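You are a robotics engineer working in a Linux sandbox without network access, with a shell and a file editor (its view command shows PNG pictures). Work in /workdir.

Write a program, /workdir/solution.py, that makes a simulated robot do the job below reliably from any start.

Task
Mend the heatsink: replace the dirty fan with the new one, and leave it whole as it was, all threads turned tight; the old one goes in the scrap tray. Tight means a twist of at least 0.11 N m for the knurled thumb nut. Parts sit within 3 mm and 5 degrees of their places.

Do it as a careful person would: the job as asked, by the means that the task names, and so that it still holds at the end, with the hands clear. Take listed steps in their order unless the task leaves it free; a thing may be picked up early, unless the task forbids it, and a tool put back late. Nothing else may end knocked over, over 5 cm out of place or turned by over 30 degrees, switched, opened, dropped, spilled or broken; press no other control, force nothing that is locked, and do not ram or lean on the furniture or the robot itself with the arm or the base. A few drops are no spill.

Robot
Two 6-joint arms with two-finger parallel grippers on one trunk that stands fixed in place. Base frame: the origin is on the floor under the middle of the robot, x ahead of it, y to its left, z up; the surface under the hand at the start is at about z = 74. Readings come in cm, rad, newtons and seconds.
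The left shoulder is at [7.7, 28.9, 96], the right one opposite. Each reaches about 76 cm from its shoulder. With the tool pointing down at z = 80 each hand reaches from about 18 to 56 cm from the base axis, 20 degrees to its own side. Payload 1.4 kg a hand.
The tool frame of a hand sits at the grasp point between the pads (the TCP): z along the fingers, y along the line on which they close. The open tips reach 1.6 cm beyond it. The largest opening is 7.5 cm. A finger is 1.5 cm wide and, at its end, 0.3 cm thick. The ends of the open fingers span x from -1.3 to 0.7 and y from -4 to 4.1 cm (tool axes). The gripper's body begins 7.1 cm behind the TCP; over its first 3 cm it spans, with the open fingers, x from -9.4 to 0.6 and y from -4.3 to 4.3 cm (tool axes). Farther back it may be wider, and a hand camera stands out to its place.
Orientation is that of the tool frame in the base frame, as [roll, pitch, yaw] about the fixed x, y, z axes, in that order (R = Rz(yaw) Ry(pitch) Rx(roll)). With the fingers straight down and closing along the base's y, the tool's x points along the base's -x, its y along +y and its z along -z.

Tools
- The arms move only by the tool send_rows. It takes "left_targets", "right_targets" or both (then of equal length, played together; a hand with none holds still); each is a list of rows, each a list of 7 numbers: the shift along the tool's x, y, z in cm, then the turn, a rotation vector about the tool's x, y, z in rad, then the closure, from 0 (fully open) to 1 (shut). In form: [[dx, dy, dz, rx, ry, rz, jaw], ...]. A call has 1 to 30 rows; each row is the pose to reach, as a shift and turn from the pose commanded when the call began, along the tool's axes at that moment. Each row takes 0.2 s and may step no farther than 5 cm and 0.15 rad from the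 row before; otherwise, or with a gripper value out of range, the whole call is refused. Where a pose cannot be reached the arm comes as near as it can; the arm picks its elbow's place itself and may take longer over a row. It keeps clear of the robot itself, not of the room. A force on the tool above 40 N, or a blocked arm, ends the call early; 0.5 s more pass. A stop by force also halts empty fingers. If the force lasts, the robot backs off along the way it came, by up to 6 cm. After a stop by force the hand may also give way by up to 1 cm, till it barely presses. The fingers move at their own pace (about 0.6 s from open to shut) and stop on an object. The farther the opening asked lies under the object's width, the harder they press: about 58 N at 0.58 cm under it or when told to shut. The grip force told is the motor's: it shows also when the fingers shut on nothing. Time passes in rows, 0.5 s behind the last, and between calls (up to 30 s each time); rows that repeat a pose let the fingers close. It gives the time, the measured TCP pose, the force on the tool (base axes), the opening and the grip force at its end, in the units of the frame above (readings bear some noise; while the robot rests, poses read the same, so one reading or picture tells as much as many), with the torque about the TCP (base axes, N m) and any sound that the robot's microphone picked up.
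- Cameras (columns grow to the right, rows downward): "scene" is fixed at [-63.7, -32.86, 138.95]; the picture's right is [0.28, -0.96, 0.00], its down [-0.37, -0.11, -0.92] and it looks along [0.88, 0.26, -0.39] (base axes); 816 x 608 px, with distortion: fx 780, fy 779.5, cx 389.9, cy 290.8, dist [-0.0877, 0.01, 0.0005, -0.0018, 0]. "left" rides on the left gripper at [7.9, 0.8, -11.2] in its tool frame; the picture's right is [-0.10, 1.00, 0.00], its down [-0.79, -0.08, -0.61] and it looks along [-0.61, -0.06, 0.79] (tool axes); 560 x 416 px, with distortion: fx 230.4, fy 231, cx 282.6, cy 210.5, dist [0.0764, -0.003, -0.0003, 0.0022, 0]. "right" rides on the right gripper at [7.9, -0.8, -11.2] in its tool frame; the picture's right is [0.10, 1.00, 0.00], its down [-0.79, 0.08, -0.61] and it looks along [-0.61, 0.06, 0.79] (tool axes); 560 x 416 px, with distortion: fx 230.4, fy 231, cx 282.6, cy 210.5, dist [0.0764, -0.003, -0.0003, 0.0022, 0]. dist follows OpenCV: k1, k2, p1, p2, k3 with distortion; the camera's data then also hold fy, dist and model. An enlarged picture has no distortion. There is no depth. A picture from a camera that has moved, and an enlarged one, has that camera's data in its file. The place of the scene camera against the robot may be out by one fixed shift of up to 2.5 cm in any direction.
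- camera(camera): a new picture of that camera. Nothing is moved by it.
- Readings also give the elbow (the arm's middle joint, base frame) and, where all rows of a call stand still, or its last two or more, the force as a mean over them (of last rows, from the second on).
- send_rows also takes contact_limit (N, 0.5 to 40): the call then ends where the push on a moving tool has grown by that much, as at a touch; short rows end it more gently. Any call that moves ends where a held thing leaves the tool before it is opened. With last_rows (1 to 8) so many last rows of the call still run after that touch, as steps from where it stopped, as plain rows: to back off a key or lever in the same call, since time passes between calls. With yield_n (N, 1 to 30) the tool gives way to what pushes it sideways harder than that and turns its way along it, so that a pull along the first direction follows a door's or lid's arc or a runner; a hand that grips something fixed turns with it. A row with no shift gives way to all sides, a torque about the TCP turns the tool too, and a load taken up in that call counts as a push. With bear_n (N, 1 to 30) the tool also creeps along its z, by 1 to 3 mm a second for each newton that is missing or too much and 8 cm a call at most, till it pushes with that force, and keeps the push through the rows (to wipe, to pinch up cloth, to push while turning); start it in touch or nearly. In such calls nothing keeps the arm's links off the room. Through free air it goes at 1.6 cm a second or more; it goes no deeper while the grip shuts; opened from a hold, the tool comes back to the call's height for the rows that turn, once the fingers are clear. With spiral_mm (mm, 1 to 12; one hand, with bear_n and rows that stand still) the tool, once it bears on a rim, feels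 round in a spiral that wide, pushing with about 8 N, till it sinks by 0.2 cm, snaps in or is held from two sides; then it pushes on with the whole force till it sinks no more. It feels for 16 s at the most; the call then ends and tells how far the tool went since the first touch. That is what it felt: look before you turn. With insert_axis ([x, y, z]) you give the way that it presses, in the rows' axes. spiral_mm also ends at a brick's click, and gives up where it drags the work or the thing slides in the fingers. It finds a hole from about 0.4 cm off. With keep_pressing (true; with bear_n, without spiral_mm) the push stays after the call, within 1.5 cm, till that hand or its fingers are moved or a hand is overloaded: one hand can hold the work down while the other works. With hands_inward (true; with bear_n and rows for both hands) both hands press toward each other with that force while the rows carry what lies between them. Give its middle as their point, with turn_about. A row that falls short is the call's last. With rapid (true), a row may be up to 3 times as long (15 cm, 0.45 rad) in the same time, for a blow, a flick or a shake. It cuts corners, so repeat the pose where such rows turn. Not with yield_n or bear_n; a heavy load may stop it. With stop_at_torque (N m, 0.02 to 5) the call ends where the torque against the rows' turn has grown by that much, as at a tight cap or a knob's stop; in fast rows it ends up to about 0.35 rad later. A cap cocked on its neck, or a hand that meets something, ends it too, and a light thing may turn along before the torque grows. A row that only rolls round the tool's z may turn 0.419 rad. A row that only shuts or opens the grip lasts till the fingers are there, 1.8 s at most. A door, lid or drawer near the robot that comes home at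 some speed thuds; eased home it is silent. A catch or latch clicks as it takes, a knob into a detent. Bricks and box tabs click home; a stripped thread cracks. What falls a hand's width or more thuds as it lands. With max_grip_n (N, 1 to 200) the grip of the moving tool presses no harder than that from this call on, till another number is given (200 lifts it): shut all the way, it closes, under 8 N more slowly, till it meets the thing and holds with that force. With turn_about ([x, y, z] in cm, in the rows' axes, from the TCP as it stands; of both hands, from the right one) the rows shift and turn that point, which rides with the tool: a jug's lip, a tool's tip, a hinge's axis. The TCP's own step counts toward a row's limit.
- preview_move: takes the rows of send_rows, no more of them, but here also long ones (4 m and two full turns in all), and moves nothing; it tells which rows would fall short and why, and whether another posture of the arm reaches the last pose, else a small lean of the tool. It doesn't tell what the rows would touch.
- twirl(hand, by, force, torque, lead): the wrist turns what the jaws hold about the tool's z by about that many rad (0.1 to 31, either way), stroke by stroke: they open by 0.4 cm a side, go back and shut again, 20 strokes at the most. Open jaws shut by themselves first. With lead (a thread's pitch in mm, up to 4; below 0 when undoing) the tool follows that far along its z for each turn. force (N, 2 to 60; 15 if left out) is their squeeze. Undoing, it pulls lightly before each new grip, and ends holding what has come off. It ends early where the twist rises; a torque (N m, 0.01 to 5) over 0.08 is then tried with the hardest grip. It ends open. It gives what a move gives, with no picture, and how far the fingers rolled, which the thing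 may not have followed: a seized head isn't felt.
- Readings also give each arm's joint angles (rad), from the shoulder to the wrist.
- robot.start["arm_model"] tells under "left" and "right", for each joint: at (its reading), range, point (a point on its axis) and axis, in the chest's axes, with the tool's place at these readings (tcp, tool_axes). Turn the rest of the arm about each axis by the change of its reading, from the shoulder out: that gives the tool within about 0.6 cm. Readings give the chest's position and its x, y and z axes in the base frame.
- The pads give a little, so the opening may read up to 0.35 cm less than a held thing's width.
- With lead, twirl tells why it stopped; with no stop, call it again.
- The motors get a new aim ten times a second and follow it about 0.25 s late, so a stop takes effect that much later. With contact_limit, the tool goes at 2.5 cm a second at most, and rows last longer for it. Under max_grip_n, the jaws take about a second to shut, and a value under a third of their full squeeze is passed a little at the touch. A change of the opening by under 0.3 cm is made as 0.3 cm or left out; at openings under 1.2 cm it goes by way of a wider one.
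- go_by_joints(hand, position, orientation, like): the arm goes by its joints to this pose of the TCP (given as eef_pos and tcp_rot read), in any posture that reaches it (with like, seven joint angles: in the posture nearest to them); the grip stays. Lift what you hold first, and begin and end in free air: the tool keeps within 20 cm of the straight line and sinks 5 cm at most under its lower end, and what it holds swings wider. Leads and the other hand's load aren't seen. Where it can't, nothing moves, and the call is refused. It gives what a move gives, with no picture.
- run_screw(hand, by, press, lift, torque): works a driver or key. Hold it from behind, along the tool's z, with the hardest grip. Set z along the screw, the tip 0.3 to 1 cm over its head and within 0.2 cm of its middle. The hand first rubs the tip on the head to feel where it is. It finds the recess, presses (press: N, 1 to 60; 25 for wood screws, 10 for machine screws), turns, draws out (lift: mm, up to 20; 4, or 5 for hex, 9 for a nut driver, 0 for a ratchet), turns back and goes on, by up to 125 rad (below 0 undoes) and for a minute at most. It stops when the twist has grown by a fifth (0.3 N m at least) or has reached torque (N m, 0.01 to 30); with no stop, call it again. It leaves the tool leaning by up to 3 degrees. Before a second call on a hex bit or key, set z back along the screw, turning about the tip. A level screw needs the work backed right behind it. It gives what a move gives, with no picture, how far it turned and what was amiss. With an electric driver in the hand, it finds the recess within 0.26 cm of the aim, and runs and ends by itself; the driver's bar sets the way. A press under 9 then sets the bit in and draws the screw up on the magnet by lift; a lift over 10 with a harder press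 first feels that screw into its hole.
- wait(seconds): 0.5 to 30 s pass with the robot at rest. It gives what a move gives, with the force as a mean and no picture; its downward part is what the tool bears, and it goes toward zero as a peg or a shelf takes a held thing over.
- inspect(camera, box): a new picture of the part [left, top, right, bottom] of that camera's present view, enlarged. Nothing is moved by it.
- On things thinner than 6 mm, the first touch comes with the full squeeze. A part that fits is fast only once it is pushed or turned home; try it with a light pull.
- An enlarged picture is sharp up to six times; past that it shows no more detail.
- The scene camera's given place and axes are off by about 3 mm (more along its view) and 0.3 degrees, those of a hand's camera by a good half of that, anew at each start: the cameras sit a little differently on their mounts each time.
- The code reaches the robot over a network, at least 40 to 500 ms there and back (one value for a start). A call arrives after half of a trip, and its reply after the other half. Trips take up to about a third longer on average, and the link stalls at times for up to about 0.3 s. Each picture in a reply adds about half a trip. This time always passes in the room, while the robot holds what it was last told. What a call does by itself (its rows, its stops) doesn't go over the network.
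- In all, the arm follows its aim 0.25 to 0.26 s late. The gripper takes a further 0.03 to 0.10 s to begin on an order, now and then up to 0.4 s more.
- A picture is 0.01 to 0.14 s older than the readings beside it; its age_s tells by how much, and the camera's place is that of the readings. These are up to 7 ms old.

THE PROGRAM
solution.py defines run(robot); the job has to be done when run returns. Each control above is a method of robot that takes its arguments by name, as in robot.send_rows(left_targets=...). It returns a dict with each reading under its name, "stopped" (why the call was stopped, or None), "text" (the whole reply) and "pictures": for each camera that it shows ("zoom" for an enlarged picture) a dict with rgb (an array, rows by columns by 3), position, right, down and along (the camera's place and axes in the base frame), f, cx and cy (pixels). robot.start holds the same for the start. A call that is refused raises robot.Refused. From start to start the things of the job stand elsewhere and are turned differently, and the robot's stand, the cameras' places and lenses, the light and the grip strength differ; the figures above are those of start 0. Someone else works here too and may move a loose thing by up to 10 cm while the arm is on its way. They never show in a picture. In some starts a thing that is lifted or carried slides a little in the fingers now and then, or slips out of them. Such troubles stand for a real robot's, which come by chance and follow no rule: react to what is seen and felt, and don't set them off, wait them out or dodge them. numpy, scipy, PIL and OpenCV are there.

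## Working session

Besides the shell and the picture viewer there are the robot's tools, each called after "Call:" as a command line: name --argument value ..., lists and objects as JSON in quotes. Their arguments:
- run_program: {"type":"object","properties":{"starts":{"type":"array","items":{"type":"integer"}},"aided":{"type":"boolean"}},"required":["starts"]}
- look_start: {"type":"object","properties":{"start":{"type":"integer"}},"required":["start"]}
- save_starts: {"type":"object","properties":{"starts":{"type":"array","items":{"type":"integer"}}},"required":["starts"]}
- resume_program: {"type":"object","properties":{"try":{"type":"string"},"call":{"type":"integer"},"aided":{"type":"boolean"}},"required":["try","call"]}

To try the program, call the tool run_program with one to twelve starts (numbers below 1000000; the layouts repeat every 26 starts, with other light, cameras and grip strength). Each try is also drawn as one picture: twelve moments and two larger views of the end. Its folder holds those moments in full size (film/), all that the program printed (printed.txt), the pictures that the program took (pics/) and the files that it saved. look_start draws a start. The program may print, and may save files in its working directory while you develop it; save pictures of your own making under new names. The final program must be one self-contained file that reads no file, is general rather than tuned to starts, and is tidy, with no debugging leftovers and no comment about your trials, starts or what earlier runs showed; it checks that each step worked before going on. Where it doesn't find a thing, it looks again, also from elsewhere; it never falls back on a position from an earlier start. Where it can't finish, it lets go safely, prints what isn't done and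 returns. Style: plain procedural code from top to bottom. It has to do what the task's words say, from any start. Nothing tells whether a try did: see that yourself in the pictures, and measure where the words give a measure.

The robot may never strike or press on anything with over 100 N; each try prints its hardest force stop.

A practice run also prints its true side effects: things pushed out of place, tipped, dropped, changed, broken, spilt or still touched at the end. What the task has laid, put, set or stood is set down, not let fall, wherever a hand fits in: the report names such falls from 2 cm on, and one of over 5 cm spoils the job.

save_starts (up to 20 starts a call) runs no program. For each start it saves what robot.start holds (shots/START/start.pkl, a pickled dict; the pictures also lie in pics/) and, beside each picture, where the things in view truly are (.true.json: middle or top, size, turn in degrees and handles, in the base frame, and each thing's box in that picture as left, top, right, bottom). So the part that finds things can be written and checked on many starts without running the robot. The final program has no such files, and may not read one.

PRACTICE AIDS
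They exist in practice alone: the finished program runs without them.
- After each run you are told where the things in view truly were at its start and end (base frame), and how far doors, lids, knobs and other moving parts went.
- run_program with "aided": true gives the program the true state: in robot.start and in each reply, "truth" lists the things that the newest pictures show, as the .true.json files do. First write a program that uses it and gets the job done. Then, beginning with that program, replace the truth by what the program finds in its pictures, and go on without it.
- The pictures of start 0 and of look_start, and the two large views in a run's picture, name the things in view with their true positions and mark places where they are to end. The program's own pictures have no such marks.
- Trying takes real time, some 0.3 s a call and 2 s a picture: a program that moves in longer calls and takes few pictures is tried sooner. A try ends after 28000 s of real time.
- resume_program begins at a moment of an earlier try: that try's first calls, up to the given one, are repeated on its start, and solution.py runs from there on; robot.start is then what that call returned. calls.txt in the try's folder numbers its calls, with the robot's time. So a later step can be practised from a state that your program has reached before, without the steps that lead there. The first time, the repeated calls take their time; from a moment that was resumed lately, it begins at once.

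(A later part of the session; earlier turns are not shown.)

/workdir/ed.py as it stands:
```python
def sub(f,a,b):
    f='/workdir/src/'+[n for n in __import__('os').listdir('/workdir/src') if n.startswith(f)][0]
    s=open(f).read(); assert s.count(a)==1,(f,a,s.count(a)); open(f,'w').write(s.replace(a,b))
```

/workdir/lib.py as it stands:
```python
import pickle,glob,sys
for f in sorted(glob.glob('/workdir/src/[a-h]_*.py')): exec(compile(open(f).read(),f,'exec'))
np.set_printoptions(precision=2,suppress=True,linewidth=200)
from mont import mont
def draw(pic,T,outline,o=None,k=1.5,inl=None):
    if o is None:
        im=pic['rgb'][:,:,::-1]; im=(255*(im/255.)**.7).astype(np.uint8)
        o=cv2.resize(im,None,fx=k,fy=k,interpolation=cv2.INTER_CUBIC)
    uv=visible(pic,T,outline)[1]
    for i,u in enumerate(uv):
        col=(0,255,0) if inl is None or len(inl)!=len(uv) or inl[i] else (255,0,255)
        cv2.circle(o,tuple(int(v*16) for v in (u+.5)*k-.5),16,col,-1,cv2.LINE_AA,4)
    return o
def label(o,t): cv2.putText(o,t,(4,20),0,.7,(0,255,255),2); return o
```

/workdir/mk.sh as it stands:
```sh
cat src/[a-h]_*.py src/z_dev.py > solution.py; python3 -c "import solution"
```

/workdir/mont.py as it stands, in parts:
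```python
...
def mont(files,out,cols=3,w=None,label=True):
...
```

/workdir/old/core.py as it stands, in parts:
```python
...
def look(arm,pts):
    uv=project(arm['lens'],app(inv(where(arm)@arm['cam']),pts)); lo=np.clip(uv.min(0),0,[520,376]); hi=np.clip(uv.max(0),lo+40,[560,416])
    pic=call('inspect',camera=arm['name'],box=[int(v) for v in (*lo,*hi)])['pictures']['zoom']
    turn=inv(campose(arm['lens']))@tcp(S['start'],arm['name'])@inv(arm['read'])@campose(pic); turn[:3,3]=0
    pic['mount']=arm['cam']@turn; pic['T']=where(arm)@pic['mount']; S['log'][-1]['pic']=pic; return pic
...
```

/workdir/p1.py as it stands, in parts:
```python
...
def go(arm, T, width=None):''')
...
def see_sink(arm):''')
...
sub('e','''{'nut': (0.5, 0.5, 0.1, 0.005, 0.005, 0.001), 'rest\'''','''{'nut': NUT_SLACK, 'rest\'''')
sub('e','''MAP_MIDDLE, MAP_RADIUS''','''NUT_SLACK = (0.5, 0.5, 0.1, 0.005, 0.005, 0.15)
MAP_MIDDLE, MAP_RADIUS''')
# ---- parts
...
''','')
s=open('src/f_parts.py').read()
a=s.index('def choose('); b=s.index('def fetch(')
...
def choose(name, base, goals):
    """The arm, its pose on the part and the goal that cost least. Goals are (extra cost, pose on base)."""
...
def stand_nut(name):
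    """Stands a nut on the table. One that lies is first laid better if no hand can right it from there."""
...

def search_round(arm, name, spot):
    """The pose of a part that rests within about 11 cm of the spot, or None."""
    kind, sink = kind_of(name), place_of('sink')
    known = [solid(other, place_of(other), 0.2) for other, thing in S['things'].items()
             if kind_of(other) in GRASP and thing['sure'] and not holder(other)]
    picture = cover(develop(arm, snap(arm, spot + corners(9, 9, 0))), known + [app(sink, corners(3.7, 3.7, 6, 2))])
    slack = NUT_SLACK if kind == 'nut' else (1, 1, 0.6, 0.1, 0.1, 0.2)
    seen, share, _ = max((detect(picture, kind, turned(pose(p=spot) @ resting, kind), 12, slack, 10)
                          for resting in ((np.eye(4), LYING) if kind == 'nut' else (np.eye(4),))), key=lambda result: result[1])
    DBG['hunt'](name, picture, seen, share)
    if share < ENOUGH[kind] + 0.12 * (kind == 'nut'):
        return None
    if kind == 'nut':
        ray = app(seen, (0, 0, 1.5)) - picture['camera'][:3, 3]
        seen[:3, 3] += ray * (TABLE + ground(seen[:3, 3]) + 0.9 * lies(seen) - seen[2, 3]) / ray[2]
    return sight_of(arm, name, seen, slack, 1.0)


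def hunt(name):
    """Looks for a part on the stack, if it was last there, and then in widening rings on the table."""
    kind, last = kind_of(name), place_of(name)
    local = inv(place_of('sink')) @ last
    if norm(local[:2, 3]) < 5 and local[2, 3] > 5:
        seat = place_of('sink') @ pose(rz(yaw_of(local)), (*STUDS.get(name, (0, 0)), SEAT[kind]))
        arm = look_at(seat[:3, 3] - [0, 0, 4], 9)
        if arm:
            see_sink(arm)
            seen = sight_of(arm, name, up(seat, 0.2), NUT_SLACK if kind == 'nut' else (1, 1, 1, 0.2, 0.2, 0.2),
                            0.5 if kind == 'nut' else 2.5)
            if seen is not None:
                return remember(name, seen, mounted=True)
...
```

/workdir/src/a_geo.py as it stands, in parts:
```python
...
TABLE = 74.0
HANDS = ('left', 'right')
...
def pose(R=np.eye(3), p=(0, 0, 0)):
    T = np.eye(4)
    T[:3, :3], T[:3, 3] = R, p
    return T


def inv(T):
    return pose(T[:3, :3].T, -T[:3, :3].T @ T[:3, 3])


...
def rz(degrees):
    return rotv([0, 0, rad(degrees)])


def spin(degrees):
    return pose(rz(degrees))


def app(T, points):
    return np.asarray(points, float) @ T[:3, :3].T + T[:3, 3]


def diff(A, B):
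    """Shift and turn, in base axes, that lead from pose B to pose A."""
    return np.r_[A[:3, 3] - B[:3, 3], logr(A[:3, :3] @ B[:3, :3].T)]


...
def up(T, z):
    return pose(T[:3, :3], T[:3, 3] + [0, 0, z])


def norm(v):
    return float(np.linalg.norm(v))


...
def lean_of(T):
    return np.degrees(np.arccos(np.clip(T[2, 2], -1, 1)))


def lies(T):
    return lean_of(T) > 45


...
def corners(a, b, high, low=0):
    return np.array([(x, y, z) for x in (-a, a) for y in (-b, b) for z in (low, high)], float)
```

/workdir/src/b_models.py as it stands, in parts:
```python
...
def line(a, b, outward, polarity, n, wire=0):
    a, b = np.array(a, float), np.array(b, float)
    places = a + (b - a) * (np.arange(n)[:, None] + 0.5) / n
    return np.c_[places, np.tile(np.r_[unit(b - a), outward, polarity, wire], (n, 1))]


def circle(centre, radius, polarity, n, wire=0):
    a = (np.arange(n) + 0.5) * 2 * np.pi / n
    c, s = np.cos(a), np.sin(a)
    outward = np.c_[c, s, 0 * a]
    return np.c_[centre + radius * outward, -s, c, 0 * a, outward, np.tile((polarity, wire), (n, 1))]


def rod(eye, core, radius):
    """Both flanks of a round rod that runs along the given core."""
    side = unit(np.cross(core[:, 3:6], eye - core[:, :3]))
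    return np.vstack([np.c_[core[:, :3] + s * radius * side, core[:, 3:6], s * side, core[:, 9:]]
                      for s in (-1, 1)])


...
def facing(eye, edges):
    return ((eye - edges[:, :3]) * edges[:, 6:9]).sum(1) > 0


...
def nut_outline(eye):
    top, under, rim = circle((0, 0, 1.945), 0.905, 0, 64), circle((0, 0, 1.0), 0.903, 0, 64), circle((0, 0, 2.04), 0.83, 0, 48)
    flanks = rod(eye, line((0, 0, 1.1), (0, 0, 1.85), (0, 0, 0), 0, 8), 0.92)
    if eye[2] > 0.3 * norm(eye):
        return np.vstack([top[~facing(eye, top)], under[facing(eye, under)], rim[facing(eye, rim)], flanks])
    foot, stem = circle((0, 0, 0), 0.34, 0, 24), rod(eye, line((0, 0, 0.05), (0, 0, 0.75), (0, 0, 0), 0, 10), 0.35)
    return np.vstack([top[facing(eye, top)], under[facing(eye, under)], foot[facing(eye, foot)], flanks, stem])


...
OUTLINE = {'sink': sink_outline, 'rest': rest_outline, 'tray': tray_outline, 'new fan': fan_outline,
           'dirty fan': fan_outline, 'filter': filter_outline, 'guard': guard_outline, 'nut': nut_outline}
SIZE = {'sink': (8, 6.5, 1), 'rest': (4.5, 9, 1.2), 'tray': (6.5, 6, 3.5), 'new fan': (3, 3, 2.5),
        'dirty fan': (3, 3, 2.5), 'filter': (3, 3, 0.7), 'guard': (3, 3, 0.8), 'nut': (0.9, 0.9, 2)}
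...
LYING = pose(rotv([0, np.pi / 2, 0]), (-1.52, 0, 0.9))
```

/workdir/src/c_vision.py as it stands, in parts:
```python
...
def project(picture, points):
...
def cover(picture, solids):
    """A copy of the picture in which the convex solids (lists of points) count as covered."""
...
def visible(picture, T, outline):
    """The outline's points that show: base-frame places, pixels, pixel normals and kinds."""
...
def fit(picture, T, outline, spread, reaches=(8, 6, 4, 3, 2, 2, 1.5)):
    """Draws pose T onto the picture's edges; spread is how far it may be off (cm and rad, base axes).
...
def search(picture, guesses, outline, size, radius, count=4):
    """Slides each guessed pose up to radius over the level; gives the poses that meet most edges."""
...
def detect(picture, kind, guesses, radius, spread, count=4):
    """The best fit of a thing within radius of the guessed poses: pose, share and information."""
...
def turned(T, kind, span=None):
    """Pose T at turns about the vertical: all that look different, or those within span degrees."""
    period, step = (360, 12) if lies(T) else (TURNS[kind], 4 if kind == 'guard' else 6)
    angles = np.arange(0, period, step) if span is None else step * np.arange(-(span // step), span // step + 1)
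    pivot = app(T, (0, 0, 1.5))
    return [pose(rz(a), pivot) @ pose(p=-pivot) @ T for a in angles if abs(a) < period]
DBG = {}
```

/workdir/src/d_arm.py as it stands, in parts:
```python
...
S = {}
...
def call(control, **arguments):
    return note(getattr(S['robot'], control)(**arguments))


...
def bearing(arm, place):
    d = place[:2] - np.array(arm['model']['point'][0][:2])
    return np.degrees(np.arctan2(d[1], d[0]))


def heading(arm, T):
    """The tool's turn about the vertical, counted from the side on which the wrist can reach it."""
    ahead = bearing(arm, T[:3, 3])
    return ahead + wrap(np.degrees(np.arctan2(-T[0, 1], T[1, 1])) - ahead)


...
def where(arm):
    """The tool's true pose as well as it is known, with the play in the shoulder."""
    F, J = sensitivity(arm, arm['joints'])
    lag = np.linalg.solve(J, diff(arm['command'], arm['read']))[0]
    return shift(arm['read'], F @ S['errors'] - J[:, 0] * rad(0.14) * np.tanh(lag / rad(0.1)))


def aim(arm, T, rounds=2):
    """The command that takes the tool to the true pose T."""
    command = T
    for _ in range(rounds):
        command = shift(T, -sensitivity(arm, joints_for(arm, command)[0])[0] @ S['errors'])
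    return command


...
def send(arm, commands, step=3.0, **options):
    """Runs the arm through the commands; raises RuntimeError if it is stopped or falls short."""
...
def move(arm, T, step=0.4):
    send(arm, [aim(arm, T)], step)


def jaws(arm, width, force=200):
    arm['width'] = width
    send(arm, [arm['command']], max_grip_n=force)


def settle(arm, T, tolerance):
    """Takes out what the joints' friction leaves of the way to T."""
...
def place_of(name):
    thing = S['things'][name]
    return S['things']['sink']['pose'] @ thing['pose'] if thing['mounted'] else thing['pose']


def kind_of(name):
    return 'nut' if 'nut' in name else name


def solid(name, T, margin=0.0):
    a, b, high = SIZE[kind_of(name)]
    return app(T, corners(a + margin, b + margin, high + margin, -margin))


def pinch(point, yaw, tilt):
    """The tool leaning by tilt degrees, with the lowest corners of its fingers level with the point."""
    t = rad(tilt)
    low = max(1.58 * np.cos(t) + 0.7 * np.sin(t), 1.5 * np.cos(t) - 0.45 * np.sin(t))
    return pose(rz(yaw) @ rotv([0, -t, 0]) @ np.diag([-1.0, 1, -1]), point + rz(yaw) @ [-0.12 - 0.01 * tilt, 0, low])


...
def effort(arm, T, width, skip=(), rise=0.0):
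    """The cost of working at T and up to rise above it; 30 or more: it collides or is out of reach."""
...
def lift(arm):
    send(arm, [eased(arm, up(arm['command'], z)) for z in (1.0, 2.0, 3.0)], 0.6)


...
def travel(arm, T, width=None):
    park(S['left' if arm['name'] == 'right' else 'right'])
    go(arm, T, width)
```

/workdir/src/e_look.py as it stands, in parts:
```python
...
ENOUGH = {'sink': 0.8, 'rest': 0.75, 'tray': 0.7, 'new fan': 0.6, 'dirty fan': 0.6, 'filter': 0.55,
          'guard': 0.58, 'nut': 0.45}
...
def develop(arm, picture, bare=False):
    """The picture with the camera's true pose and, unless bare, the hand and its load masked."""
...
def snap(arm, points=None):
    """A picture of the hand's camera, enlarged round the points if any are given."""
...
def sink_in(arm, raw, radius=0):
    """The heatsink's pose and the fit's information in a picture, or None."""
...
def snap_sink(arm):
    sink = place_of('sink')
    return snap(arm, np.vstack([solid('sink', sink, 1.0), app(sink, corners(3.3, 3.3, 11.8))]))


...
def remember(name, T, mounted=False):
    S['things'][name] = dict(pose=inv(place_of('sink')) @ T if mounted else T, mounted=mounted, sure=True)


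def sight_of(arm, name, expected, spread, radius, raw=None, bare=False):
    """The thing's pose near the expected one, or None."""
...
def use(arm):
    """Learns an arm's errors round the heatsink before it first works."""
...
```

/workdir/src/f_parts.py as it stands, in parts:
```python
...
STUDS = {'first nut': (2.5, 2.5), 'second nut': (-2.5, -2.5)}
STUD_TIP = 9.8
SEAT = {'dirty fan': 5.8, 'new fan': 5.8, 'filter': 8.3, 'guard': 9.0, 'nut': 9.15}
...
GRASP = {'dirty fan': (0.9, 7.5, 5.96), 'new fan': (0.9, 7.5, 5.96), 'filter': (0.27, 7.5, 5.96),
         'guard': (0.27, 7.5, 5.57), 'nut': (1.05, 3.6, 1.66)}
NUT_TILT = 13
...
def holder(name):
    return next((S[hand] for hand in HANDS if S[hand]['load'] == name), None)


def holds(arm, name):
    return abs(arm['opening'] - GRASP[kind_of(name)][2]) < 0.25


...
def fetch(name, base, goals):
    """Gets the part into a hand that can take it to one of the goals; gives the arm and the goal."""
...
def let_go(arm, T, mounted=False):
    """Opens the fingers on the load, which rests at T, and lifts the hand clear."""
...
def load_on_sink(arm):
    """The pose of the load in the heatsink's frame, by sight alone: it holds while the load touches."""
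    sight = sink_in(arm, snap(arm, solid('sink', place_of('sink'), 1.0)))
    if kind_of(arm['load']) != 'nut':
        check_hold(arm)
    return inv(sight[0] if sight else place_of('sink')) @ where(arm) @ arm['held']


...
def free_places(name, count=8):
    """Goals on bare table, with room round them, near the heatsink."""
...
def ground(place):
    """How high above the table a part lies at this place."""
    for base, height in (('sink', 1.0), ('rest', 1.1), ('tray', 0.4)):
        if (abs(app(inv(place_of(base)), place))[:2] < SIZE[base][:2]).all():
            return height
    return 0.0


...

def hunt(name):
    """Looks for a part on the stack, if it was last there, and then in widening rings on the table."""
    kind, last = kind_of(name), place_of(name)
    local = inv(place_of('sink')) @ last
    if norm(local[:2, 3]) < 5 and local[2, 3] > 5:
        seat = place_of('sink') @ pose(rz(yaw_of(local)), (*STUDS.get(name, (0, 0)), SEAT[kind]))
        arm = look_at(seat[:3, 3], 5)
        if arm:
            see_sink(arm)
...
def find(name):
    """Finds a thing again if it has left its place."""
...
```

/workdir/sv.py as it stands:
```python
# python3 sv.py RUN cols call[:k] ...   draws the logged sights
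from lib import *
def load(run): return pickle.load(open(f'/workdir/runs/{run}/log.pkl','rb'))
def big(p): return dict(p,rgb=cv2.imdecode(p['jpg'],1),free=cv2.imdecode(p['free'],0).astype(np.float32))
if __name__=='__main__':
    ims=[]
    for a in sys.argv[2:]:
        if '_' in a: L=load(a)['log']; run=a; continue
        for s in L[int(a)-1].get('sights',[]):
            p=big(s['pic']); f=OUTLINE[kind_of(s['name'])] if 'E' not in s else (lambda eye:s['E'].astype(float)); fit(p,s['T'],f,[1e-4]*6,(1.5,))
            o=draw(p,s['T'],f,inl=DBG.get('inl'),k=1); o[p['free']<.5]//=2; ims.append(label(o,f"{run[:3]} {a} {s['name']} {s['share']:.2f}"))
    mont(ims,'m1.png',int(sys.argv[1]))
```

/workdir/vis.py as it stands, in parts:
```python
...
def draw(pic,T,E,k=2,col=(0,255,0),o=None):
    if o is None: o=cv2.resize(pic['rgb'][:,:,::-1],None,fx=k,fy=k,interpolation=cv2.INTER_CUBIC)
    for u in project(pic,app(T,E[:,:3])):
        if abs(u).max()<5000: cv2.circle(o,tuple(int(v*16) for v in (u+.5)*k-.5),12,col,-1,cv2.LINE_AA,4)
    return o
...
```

```bash
cd /workdir && cp old/c5/* src/ && python3 - <<'EOF'
s=open('p1.py').read()
s=s.replace("""sub('e','''MAP_MIDDLE, MAP_RADIUS''','''NUT_SLACK = (0.5, 0.5, 0.1, 0.005, 0.005, 0.15)
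MAP_MIDDLE, MAP_RADIUS''')""","""sub('e','''MAP_MIDDLE, MAP_RADIUS, MAP_CELL = ''','''NUT_SLACK = (0.5, 0.5, 0.1, 0.005, 0.005, 0.15)
MAP_MIDDLE, MAP_RADIUS, MAP_CELL = ''')""")
open('p1.py','w').write(s)
EOF
cat > src/g_nuts.py <<'EOF'


# ---------------------------------------------------------------- the thumb nuts
# A nut is turned in strokes of the whole hand, which leans so that the wrist stays over the stud.
# A stroke runs from a swing (in degrees) to one side of the arm's bearing to as much on the other.

SWINGS = (100, 85, 70, 55, 40)
PITCH = 0.07
FREE_RISE = 0.42


def nut_seat(name, rise=0.0):
    return pose(p=(*STUDS[name], SEAT['nut'] + rise))


def nut_grip(arm, name, rise, turn):
    point = app(place_of('sink') @ nut_seat(name, rise), (0, 0, GRASP['nut'][0]))
    return pinch(point, bearing(arm, point) + turn, NUT_TILT)


def nut_arm(name):
    """The arm that turns a nut on its stud most easily, ready for work, and its swing."""
    def cost(arm, span):
        return sum(effort(arm, nut_grip(arm, name, 0, a), 3.6, ('sink',), 3) for a in (-span, 0, span)) - span / 5

    use(min(((S[hand], span) for hand in HANDS for span in SWINGS), key=lambda item: cost(*item))[0])
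    return min(((S[hand], span) for hand in HANDS for span in SWINGS if S[hand]['trained']), key=lambda item: cost(*item))


def swing(arm, name, rise, a, b):
    turns = np.linspace(a, b, int(abs(b - a) / 7.8) + 2)[1:]
    return [aim(arm, nut_grip(arm, name, rise, turn)) for turn in turns]


def nut_rise(arm, name, raw, guess):
    """How far the nut stands above its seat, from where the line of sight to it passes the stud."""
    seat = place_of('sink') @ nut_seat(name)
    seen = sight_of(arm, name, up(seat, guess), (0.3, 0.3, 0.05, 0.003, 0.003, 0.001), 0.6, raw)
    if seen is not None:
        eye, top = app(inv(seat), [S['picture']['camera'][:3, 3], app(seen, (0, 0, 1.5))])
        ray = top - eye
        nearest = eye - ray * (eye[:2] @ ray[:2]) / (ray[:2] @ ray[:2])
        DBG['rise'] = nearest - [0, 0, 1.5]
        if norm(nearest[:2]) < 0.25 and -0.3 < nearest[2] - 1.5 < FREE_RISE + 0.3:
            return nearest[2] - 1.5
    S['things'][name]['sure'] = False
    raise RuntimeError('the %s does not show on its stud' % name)


def reach_nut(arm, name, rise, turn):
    """Lowers the open fingers round the nut on its stud; gives how far it stands above its seat."""
    send(arm, [aim(arm, nut_grip(arm, name, rise + z, turn)) for z in (1.0, 0.6, 0.3, 0.1, 0.1)])
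    rise = nut_rise(arm, name, see_sink(arm), rise)
    remember(name, place_of('sink') @ nut_seat(name, rise), mounted=True)
    settle(arm, nut_grip(arm, name, rise, turn), 0.13)
    return rise


def grip_nut(arm, name, force):
    jaws(arm, 0, force)
    if not holds(arm, name):
        raise RuntimeError('the fingers did not close on the %s' % name)


def swing_back(arm, name, rise, a, b):
    jaws(arm, GRASP['nut'][1])
    send(arm, [aim(arm, nut_grip(arm, name, rise + z, a)) for z in (0.7, 1.4)] + swing(arm, name, rise + 1.4, a, b))


def come_to_nut(name, side):
    """Brings a hand over a nut on its stud, swung to one side; gives the arm, its swing and the nut's rise."""
    arm, span = nut_arm(name)
    travel(arm, nut_grip(arm, name, 2.8, side * span), GRASP['nut'][1])
    return arm, span, nut_rise(arm, name, see_sink(arm), S['things'][name]['pose'][2, 3] - SEAT['nut'])


def height_over_sink(arm):
    sight = sink_in(arm, snap_sink(arm))
    return app(inv(sight[0]) @ where(arm), (0, 0, 0))[2] if sight else np.nan


def unscrew(name):
    """Turns a nut off its stud and keeps it in the hand."""
    arm, span, rise = come_to_nut(name, -1)
    for stroke in range(2000 // span):
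        rise = reach_nut(arm, name, rise, -span)
        DBG['stroke'](rise)
        held = inv(where(arm)) @ place_of(name)
        grip_nut(arm, name, 30 if stroke > 0 and rise > 0.07 else 200)
        send(arm, swing(arm, name, rise - 0.25, -span, span))
        rise += PITCH * span / 180
        if rise > FREE_RISE - 0.1:
            low = height_over_sink(arm)
            move(arm, nut_grip(arm, name, rise + 0.9, span), 0.2)
            gain = height_over_sink(arm) - low
            DBG['lift'](gain)
            if gain > 0.35:
                break
            move(arm, nut_grip(arm, name, rise - 0.2, span), 0.3)
        swing_back(arm, name, rise, span, -span)
    else:
        raise RuntimeError('the %s does not come off' % name)
    held[1, 3] = 0
    arm.update(load=name, held=held)
    move(arm, nut_grip(arm, name, 2.0, span), 0.3)
    remember(name, where(arm) @ held)
    see_sink(arm)


def take_off_nut(name):
    find('sink')
    find(name)
    if S['things'][name]['mounted']:
        unscrew(name)
    stand_nut(name)


def start_nut(name):
    """Sets a nut on its stud and gives it a first stroke under a light push."""
    def facing_to(turn):
        """The nut on its seat, turned so that the hand stands turn degrees from the arm's bearing."""
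        tool = place_of('sink') @ nut_seat(name) @ inv(arm['held'])
        return nut_seat(name) @ spin(bearing(arm, tool[:3, 3]) + turn - heading(arm, tool))

    def reached(turn):
        return effort(arm, place_of('sink') @ facing_to(turn) @ inv(arm['held']), 3.6, ('sink',), 2) < 30

    arm, _ = fetch(name, 'sink', [(0, nut_seat(name) @ spin(a)) for a in range(0, 360, 45)])
    first = next((a for a in range(80, -41, -15) if reached(a)), 0)
    last = next((a for a in range(first, -100, -15) if not reached(a - 15)), -100)
    goal = facing_to(first)
    thread_on(arm, goal, 0.65, 0.11)
    pivot = place_of('sink') @ up(goal, FREE_RISE - 0.5)
    stroke = [aim(arm, pivot @ spin(-a) @ inv(arm['held'])) for a in np.linspace(0, first - last, 25)]
    send(arm, stroke[1:])
    part = load_on_sink(arm)
    DBG['peck'](part, goal)
    if part[2, 3] > STUD_TIP - 0.11 or norm(diff(part, goal)[:2]) > 0.5:
        send(arm, stroke[::-1])
        raise RuntimeError('the %s has not taken the thread' % name)
    let_go(arm, place_of('sink') @ nut_seat(name, FREE_RISE - PITCH / 2), mounted=True)


def run_down(arm, name, span, rise):
    """Turns a nut down to its seat with a grip that slips before it strains the thread; None if it will not go."""
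    heights, step = [], PITCH * span / 180
    while len(heights) < 3 or heights[-3] - heights[-1] > 1.4 * step or heights[-1] > 0.14:
        if len(heights) > 6 and heights[-7] - heights[-1] < step:
            return None
        rise = reach_nut(arm, name, rise, span)
        heights.append(rise)
        grip_nut(arm, name, 15)
        send(arm, swing(arm, name, rise - (0.5 if rise > 0.3 else 0.1), span, -span))
        DBG['stroke'](rise)
        swing_back(arm, name, rise, -span, span)
    return rise


def twist_at_rest(arm):
    call('wait', seconds=0.7)
    return arm['twist']


def tighten(name):
    """Runs a nut down, then turns it in small steps until the wrist feels nearly twice the twist asked for."""
    arm, span, rise = come_to_nut(name, 1)
    rise = run_down(arm, name, span, rise)
    if rise is None:
        unscrew(name)
        raise RuntimeError('the %s does not run down' % name)
    for _ in range(500 // span):
        rise = reach_nut(arm, name, rise, span)
        send(arm, swing(arm, name, rise, span, span - 15))
        idle, twists = twist_at_rest(arm), []
        grip_nut(arm, name, 200)
        for turn in range(span - 15, 7 - span, -8):
            send(arm, swing(arm, name, rise, turn, turn - 8))
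            twists.append(twist_at_rest(arm) - idle)
            if twists[-1] > 0.2 or len(twists) > 3 and min(twists[-4:]) > 0.15:
                DBG['twist'](idle, twists)
                jaws(arm, GRASP['nut'][1])
                return lift(arm)
        DBG['twist'](idle, twists)
        swing_back(arm, name, rise, turn - 8, span)
    raise RuntimeError('the %s does not come tight' % name)


def put_on_nut(name):
    find('sink')
    find(name)
    if lies(place_of(name)):
        stand_nut(name)
    if not S['things'][name]['mounted']:
        start_nut(name)
    tighten(name)
EOF
python3 p1.py; sh mk.sh; sed -i "s/,\[ '%.1f'%max(effort.*$/)/" plans.py; time python3 plans.py 0 4 7 15 18 22
```

```text
0 [38.2 -1.4] gua 0.9 r t7 | fil 0.8 r t7 | dir 0.8 l t7 | new 2.8 r t10 | fil 0.8 r t7 | gua 0.9 r t7
4 [ 48.8 -12. ] gua 1.1 r t7 | fil 1.1 r t7 | dir 2.4 l t37 | new 0.8 r t7 | fil 1.1 r t7 | gua 1.1 r t7
7 [38.2 -1.4] gua 0.9 r t7 | fil 0.8 r t7 | dir 0.8 l t7 | new 2.9 r t10 | fil 0.8 r t7 | gua 0.9 r t7
15 [ 45.3 -15.6] gua 1.0 r t7 | fil 1.1 r t7 | dir 2.4 l t37 | new 1.7 r t0 | fil 1.1 r t7 | gua 1.0 r t7
18 [ 41.7 -12. ] gua 1.0 r t7 | fil 1.0 r t7 | dir 1.6 l t24 | new 3.6 r t21 | fil 1.0 r t7 | gua 1.0 r t7
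22 [45.3  5.7] gua 1.6 r t24 | fil 1.0 l t16 | dir 1.2 l t16 | new 1.9 l t16 | fil 1.0 l t16 | gua 1.6 r t24
real	0m28.126s
user	0m28.248s
sys	0m0.057s
```

```bash
cd /workdir && cat > t13.py <<'EOF'
from sv import *
import time
S.update(pickle.load(open('runs/029_start120/ck575.pkl','rb'))); S['detours']=[]
L=load('029_start120')['log']; ims=[]
for c in (585,587):
    s=L[c-1]['sights'][0]; p=big(s['pic']); spot=np.array([28.4,5.3,74.3]) if c==585 else np.array([39.4,5.3,74.3])
    for resting in (np.eye(4),LYING):
        t=time.time(); T,sh,_=detect(p,'nut',turned(pose(p=spot)@resting,'nut'),12,NUT_SLACK,10)
        print(c,sh,app(T,(0,0,1.5)),T[:3,2],time.time()-t,DBG['scores'][:4])
        fit(p,T,nut_outline,[1e-4]*6,(1.5,)); o=draw(p,T,nut_outline,inl=DBG['inl'],k=5); u,v=(project(p,app(T,(0,0,1)))*5).astype(int)
        ims.append(o[max(v-200,0):v+200,max(u-200,0):u+200])
mont(ims,'m1.png',4)
name='second nut'
for xy in ((33.7,12.2),(25,-5),(22,-14),(30,-10),(48,-15),(50,-3)):
    out=[]
    for a in range(0,360,30):
        remember(name,pose(rz(a),(*xy,TABLE))@LYING)
        try: c,arm,g,goal=choose(name,None,free_places(name)); out.append('%.0f%s%d'%(c,arm['name'][0],180-lean_of(place_of(name)@g)))
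        except RuntimeError: out.append('--')
    print(xy,out)
print([ (round(c,1),T[:2,3]) for c,T in free_places(name)[::8]], place_of('sink')[:2,3],place_of('tray')[:2,3],place_of('rest')[:2,3])
EOF
time python3 t13.py
```

```text
585 0.39805825242718446 [33.51 12.37 75.81] [-0.  0.  1.] 0.29006075859069824 [np.float32(0.37206548), np.float32(0.35017243), np.float32(0.31403348), np.float32(0.30959043)]
585 0.6615384615384615 [39.18  1.64 75.2 ] [-0.7  -0.72 -0.  ] 1.0168969631195068 [np.float32(0.3812108), np.float32(0.349762), np.float32(0.32000148), np.float32(0.3168422)]
587 0.5555555555555556 [40.85 -0.5  75.81] [-0. -0.  1.] 0.27134108543395996 [np.float32(0.45106727), np.float32(0.3269814), np.float32(0.32586893), np.float32(0.3254577)]
587 0.45871559633027525 [33.13 11.57 75.18] [-0.73 -0.69 -0.  ] 1.2190437316894531 [np.float32(0.3384257), np.float32(0.3233874), np.float32(0.29439142), np.float32(0.27636966)]
(33.7, 12.2) ['--', '99l40', '42l40', '43l40', '66l48', '2r48', '1r48', '1r48', '37r48', '--', '--', '--']
(25, -5) ['--', '--', '--', '45r40', '--', '--', '--', '--', '--', '37r48', '46r40', '--']
(22, -14) ['38r40', '--', '--', '38r40', '--', '--', '--', '--', '--', '3r40', '1r40', '1r40']
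(30, -10) ['--', '--', '--', '--', '--', '--', '--', '--', '3r48', '37r48', '46r40', '46r40']
(48, -15) ['--', '--', '--', '--', '--', '--', '1r48', '1r48', '1r48', '1r40', '3r40', '--']
(50, -3) ['--', '--', '--', '--', '--', '--', '--', '85r48', '1r48', '1r48', '--', '--']
[(np.float64(0.0), array([ 48.5, -13. ])), (np.float64(0.0), array([ 51. , -10.5])), (np.float64(0.2), array([53.5, -8. ])), (np.float64(0.3), array([55.5, -5. ])), (np.float64(0.4), array([56.5, -1.5])), (np.float64(0.4), array([ 48.5, -16.5])), (np.float64(0.5), array([ 45. , -14.5])), (np.float64(0.7), array([59.,  1.])), (np.float64(1.0), array([47.5, -9.5])), (np.float64(1.1), array([50., -7.])), (np.float64(1.2), array([61.5,  3.5])), (np.float64(1.4), array([53. , -2.5]))] [36.7  -1.51] [48.42 13.25] [ 32.16 -19.2 ]
real	5m22.241s
user	5m22.109s
sys	0m0.192s
```

View /workdir/m1.png

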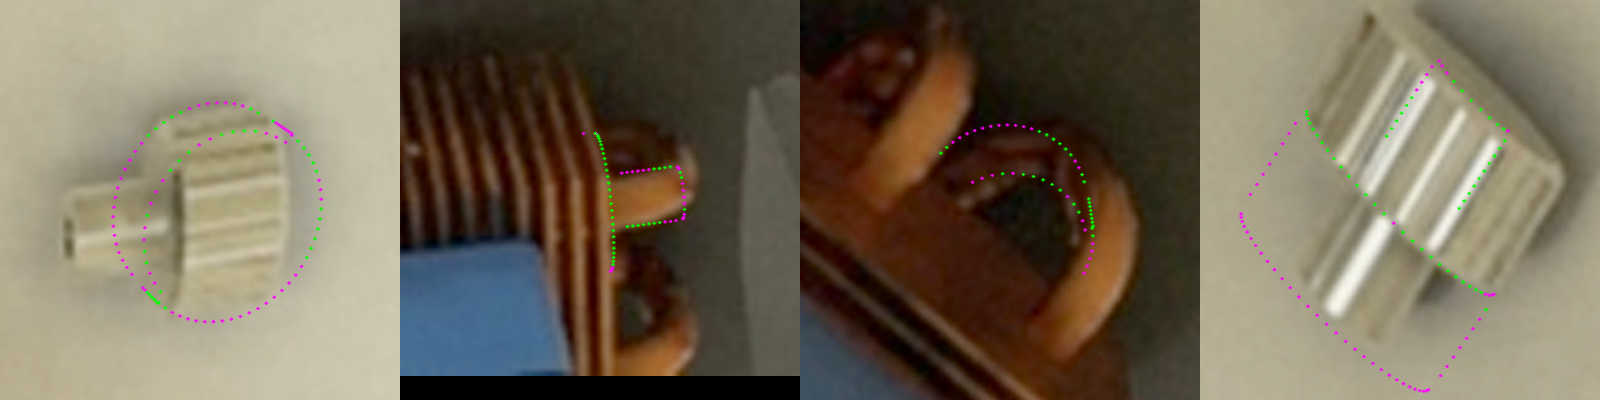

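```bash
cd /workdir && cat > t13.py <<'EOF'
from sv import *
import time
L=load('029_start120')['log']; ims=[]
def gr(p,u,v,z):
    d=p['camera'][:3,:3]@np.array([(u+.5-p['cx'])/p['f'],(v+.5-p['cy'])/p['f'],1]); return p['camera'][:3,3]+d*(z-p['camera'][2,3])/d[2]
for c,uv in ((585,(443,179)),(587,(143,72))):
    s=L[c-1]['sights'][0]; p=big(s['pic']); spot=gr(p,*uv,74.9)-[0,0,.9]
    res=sorted((fit(p,T,nut_outline,NUT_SLACK,(5,4,3,2,1.5)) for T in turned(pose(p=spot)@LYING,'nut')),key=lambda r:-r[1])
    print([round(r[1],2) for r in res[:8]])
    for T,sh,_ in (res[0],detect(p,'nut',turned(pose(p=spot)@LYING,'nut'),1.5,NUT_SLACK,30)):
        print(c,sh,app(T,(0,0,1.5)),T[:3,2],app(inv(T),p['camera'][:3,3]))
        fit(p,T,nut_outline,[1e-4]*6,(1.5,)); o=draw(p,T,nut_outline,inl=DBG['inl'],k=5); u,v=(project(p,app(T,(0,0,1)))*5).astype(int)
        ims.append(o[max(v-200,0):v+200,max(u-200,0):u+200])
    print(DBG['scores'][:30])
mont(ims,'m1.png',4)
EOF
time python3 t13.py | sed 's/np.float32//g' | cut -c1-250
```

```text
[0.66, 0.64, 0.5, 0.48, 0.48, 0.4, 0.4, 0.39]
585 0.6636363636363637 [33.8  12.39 74.88] [0.68 0.73 0.  ] [-28.61   6.91  -5.72]
585 0.6363636363636364 [33.8  12.39 74.88] [0.68 0.73 0.  ] [-28.61   6.88  -5.74]
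[(0.33892915), (0.25431094), (0.25316107), (0.24995174), (0.2495335), (0.24926895), (0.24074328), (0.23186687), (0.22655892), (0.22221206), (0.21785152), (0.20742284), (0.1993452), (0.19019482), (0.18400338), (0.1776935), (0.17538702), (0.17486706), 
[0.55, 0.48, 0.47, 0.47, 0.45, 0.34, 0.34, 0.33]
587 0.5454545454545454 [33.84 12.32 74.94] [ 0.63  0.77 -0.  ] [-28.53  -4.11   5.65]
587 0.5871559633027523 [33.83 12.25 74.9 ] [0.68 0.73 0.  ] [-28.56  -3.8    5.99]
[(0.34325612), (0.27553013), (0.274222), (0.27372667), (0.27315915), (0.27021492), (0.26781625), (0.2596474), (0.25946462), (0.25237513), (0.25059438), (0.24373558), (0.23860091), (0.23756714), (0.23011878), (0.22473502), (0.22100855), (0.21415856), 
real	0m2.166s
user	0m2.178s
sys	0m0.196s
```

View /workdir/m1.png

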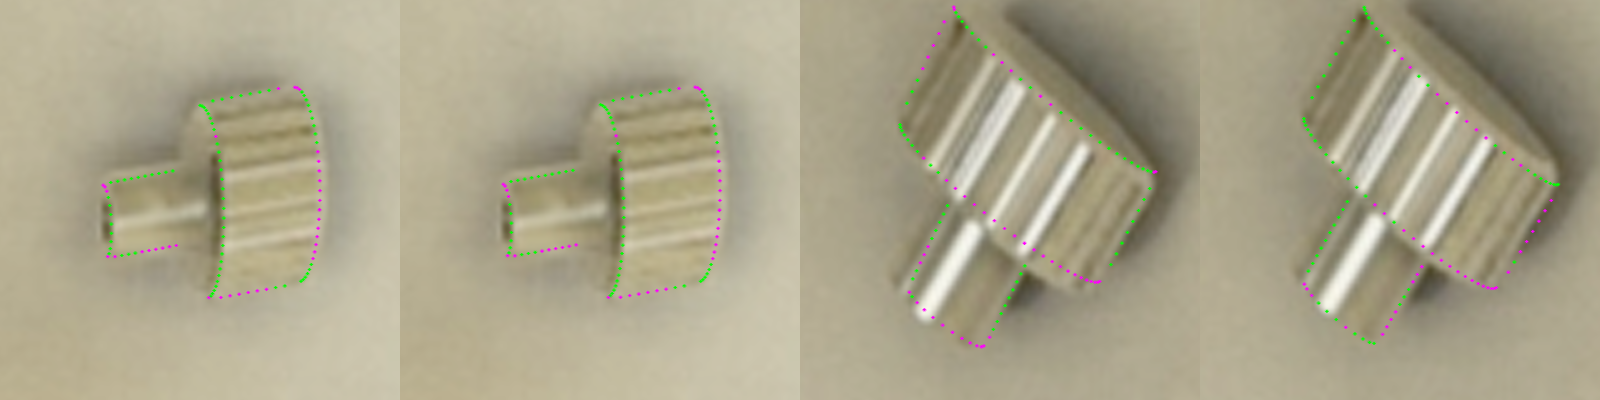

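```bash
cd /workdir && cat > p2.py <<'EOF'
from ed import sub
sub('b','''    foot, stem = circle((0, 0, 0), 0.34, 0, 24), rod(eye, line((0, 0, 0.05), (0, 0, 0.75), (0, 0, 0), 0, 10), 0.35)
    return np.vstack([top[facing(eye, top)], under[facing(eye, under)], foot[facing(eye, foot)], flanks, stem])
''','''    foot, stem = circle((0, 0, 0), 0.37, 0, 28), rod(eye, line((0, 0, 0.05), (0, 0, 0.75), (0, 0, 0), 0, 12), 0.39)
    return np.vstack([rim[facing(eye, rim) != (eye[2] > 2)], under[facing(eye, under)], foot[facing(eye, foot) != (eye[2] < 0)],
                      flanks, stem])
''')
s=open('src/f_parts.py').read()
a=s.index('def search_round('); b=s.index('def hunt(')
s=s[:a]+'''def search_round(arm, name, spot):
    """The pose of a part that rests within about 11 cm of the spot, or None. Likely places get a closer look."""
    def view(place, radius):
        known = [solid(other, place_of(other), 0.2) for other, thing in S['things'].items()
                 if kind_of(other) in GRASP and thing['sure'] and not holder(other)]
        cooler = [app(place_of('sink'), box) for box in (corners(4.2, 4, 6, 1), corners(6, 2.8, 4.5, 1))]
        return cover(develop(arm, snap(arm, place + corners(radius, radius, 0))), known + cooler)

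    def guesses(place):
        return [turned(pose(p=place) @ resting, kind) for resting in ([np.eye(4), LYING] if kind == 'nut' else [np.eye(4)])]

    kind, places = kind_of(name), []
    slack = NUT_SLACK if kind == 'nut' else (1, 1, 0.6, 0.1, 0.1, 0.2)
    picture = view(spot, 9)
    hints = [fit(picture, T, OUTLINE[kind], slack) for group in guesses(spot)
             for T in search(picture, group, OUTLINE[kind], SIZE[kind], 12, 12)]
    for hint, share, _ in sorted(hints, key=lambda result: -result[1]):
        place = np.r_[app(hint, (0, 0, 1.5))[:2], TABLE + ground(hint[:3, 3])]
        if share < 0.3 or len(places) > 2 or any(norm(place - other) < 2 for other in places):
            continue
        places.append(place)
        close = view(place, SIZE[kind][0] + 2.5)
        seen, share, _ = max((detect(close, kind, group, 2.5, slack, 12) for group in guesses(place)), key=lambda result: result[1])
        DBG['hunt'](name, close, seen, share)
        if share > max(ENOUGH[kind], 0.55) and visible(close, seen, OUTLINE[kind])[4].mean() > 0.7:
            return seen
    return None


'''+s[b:]
open('src/f_parts.py','w').write(s)
EOF
python3 p2.py; python3 t13.py | grep -v float32 | cut -c1-150; sh mk.sh
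```

```text
[0.71, 0.7, 0.5, 0.41, 0.4, 0.4, 0.39, 0.38]
585 0.7064220183486238 [33.8  12.4  74.87] [0.7  0.71 0.  ] [-28.63   6.66  -5.93]
585 0.7064220183486238 [33.8  12.4  74.87] [0.7  0.71 0.  ] [-28.63   6.66  -5.93]
[0.45, 0.45, 0.39, 0.38, 0.37, 0.37, 0.35, 0.35]
587 0.44954128440366975 [33.9  12.38 74.84] [ 0.67  0.74 -0.  ] [-28.63  -3.87   5.78]
587 0.7339449541284404 [33.8  12.25 74.87] [0.71 0.7  0.  ] [-28.59  -3.63   6.19]
```

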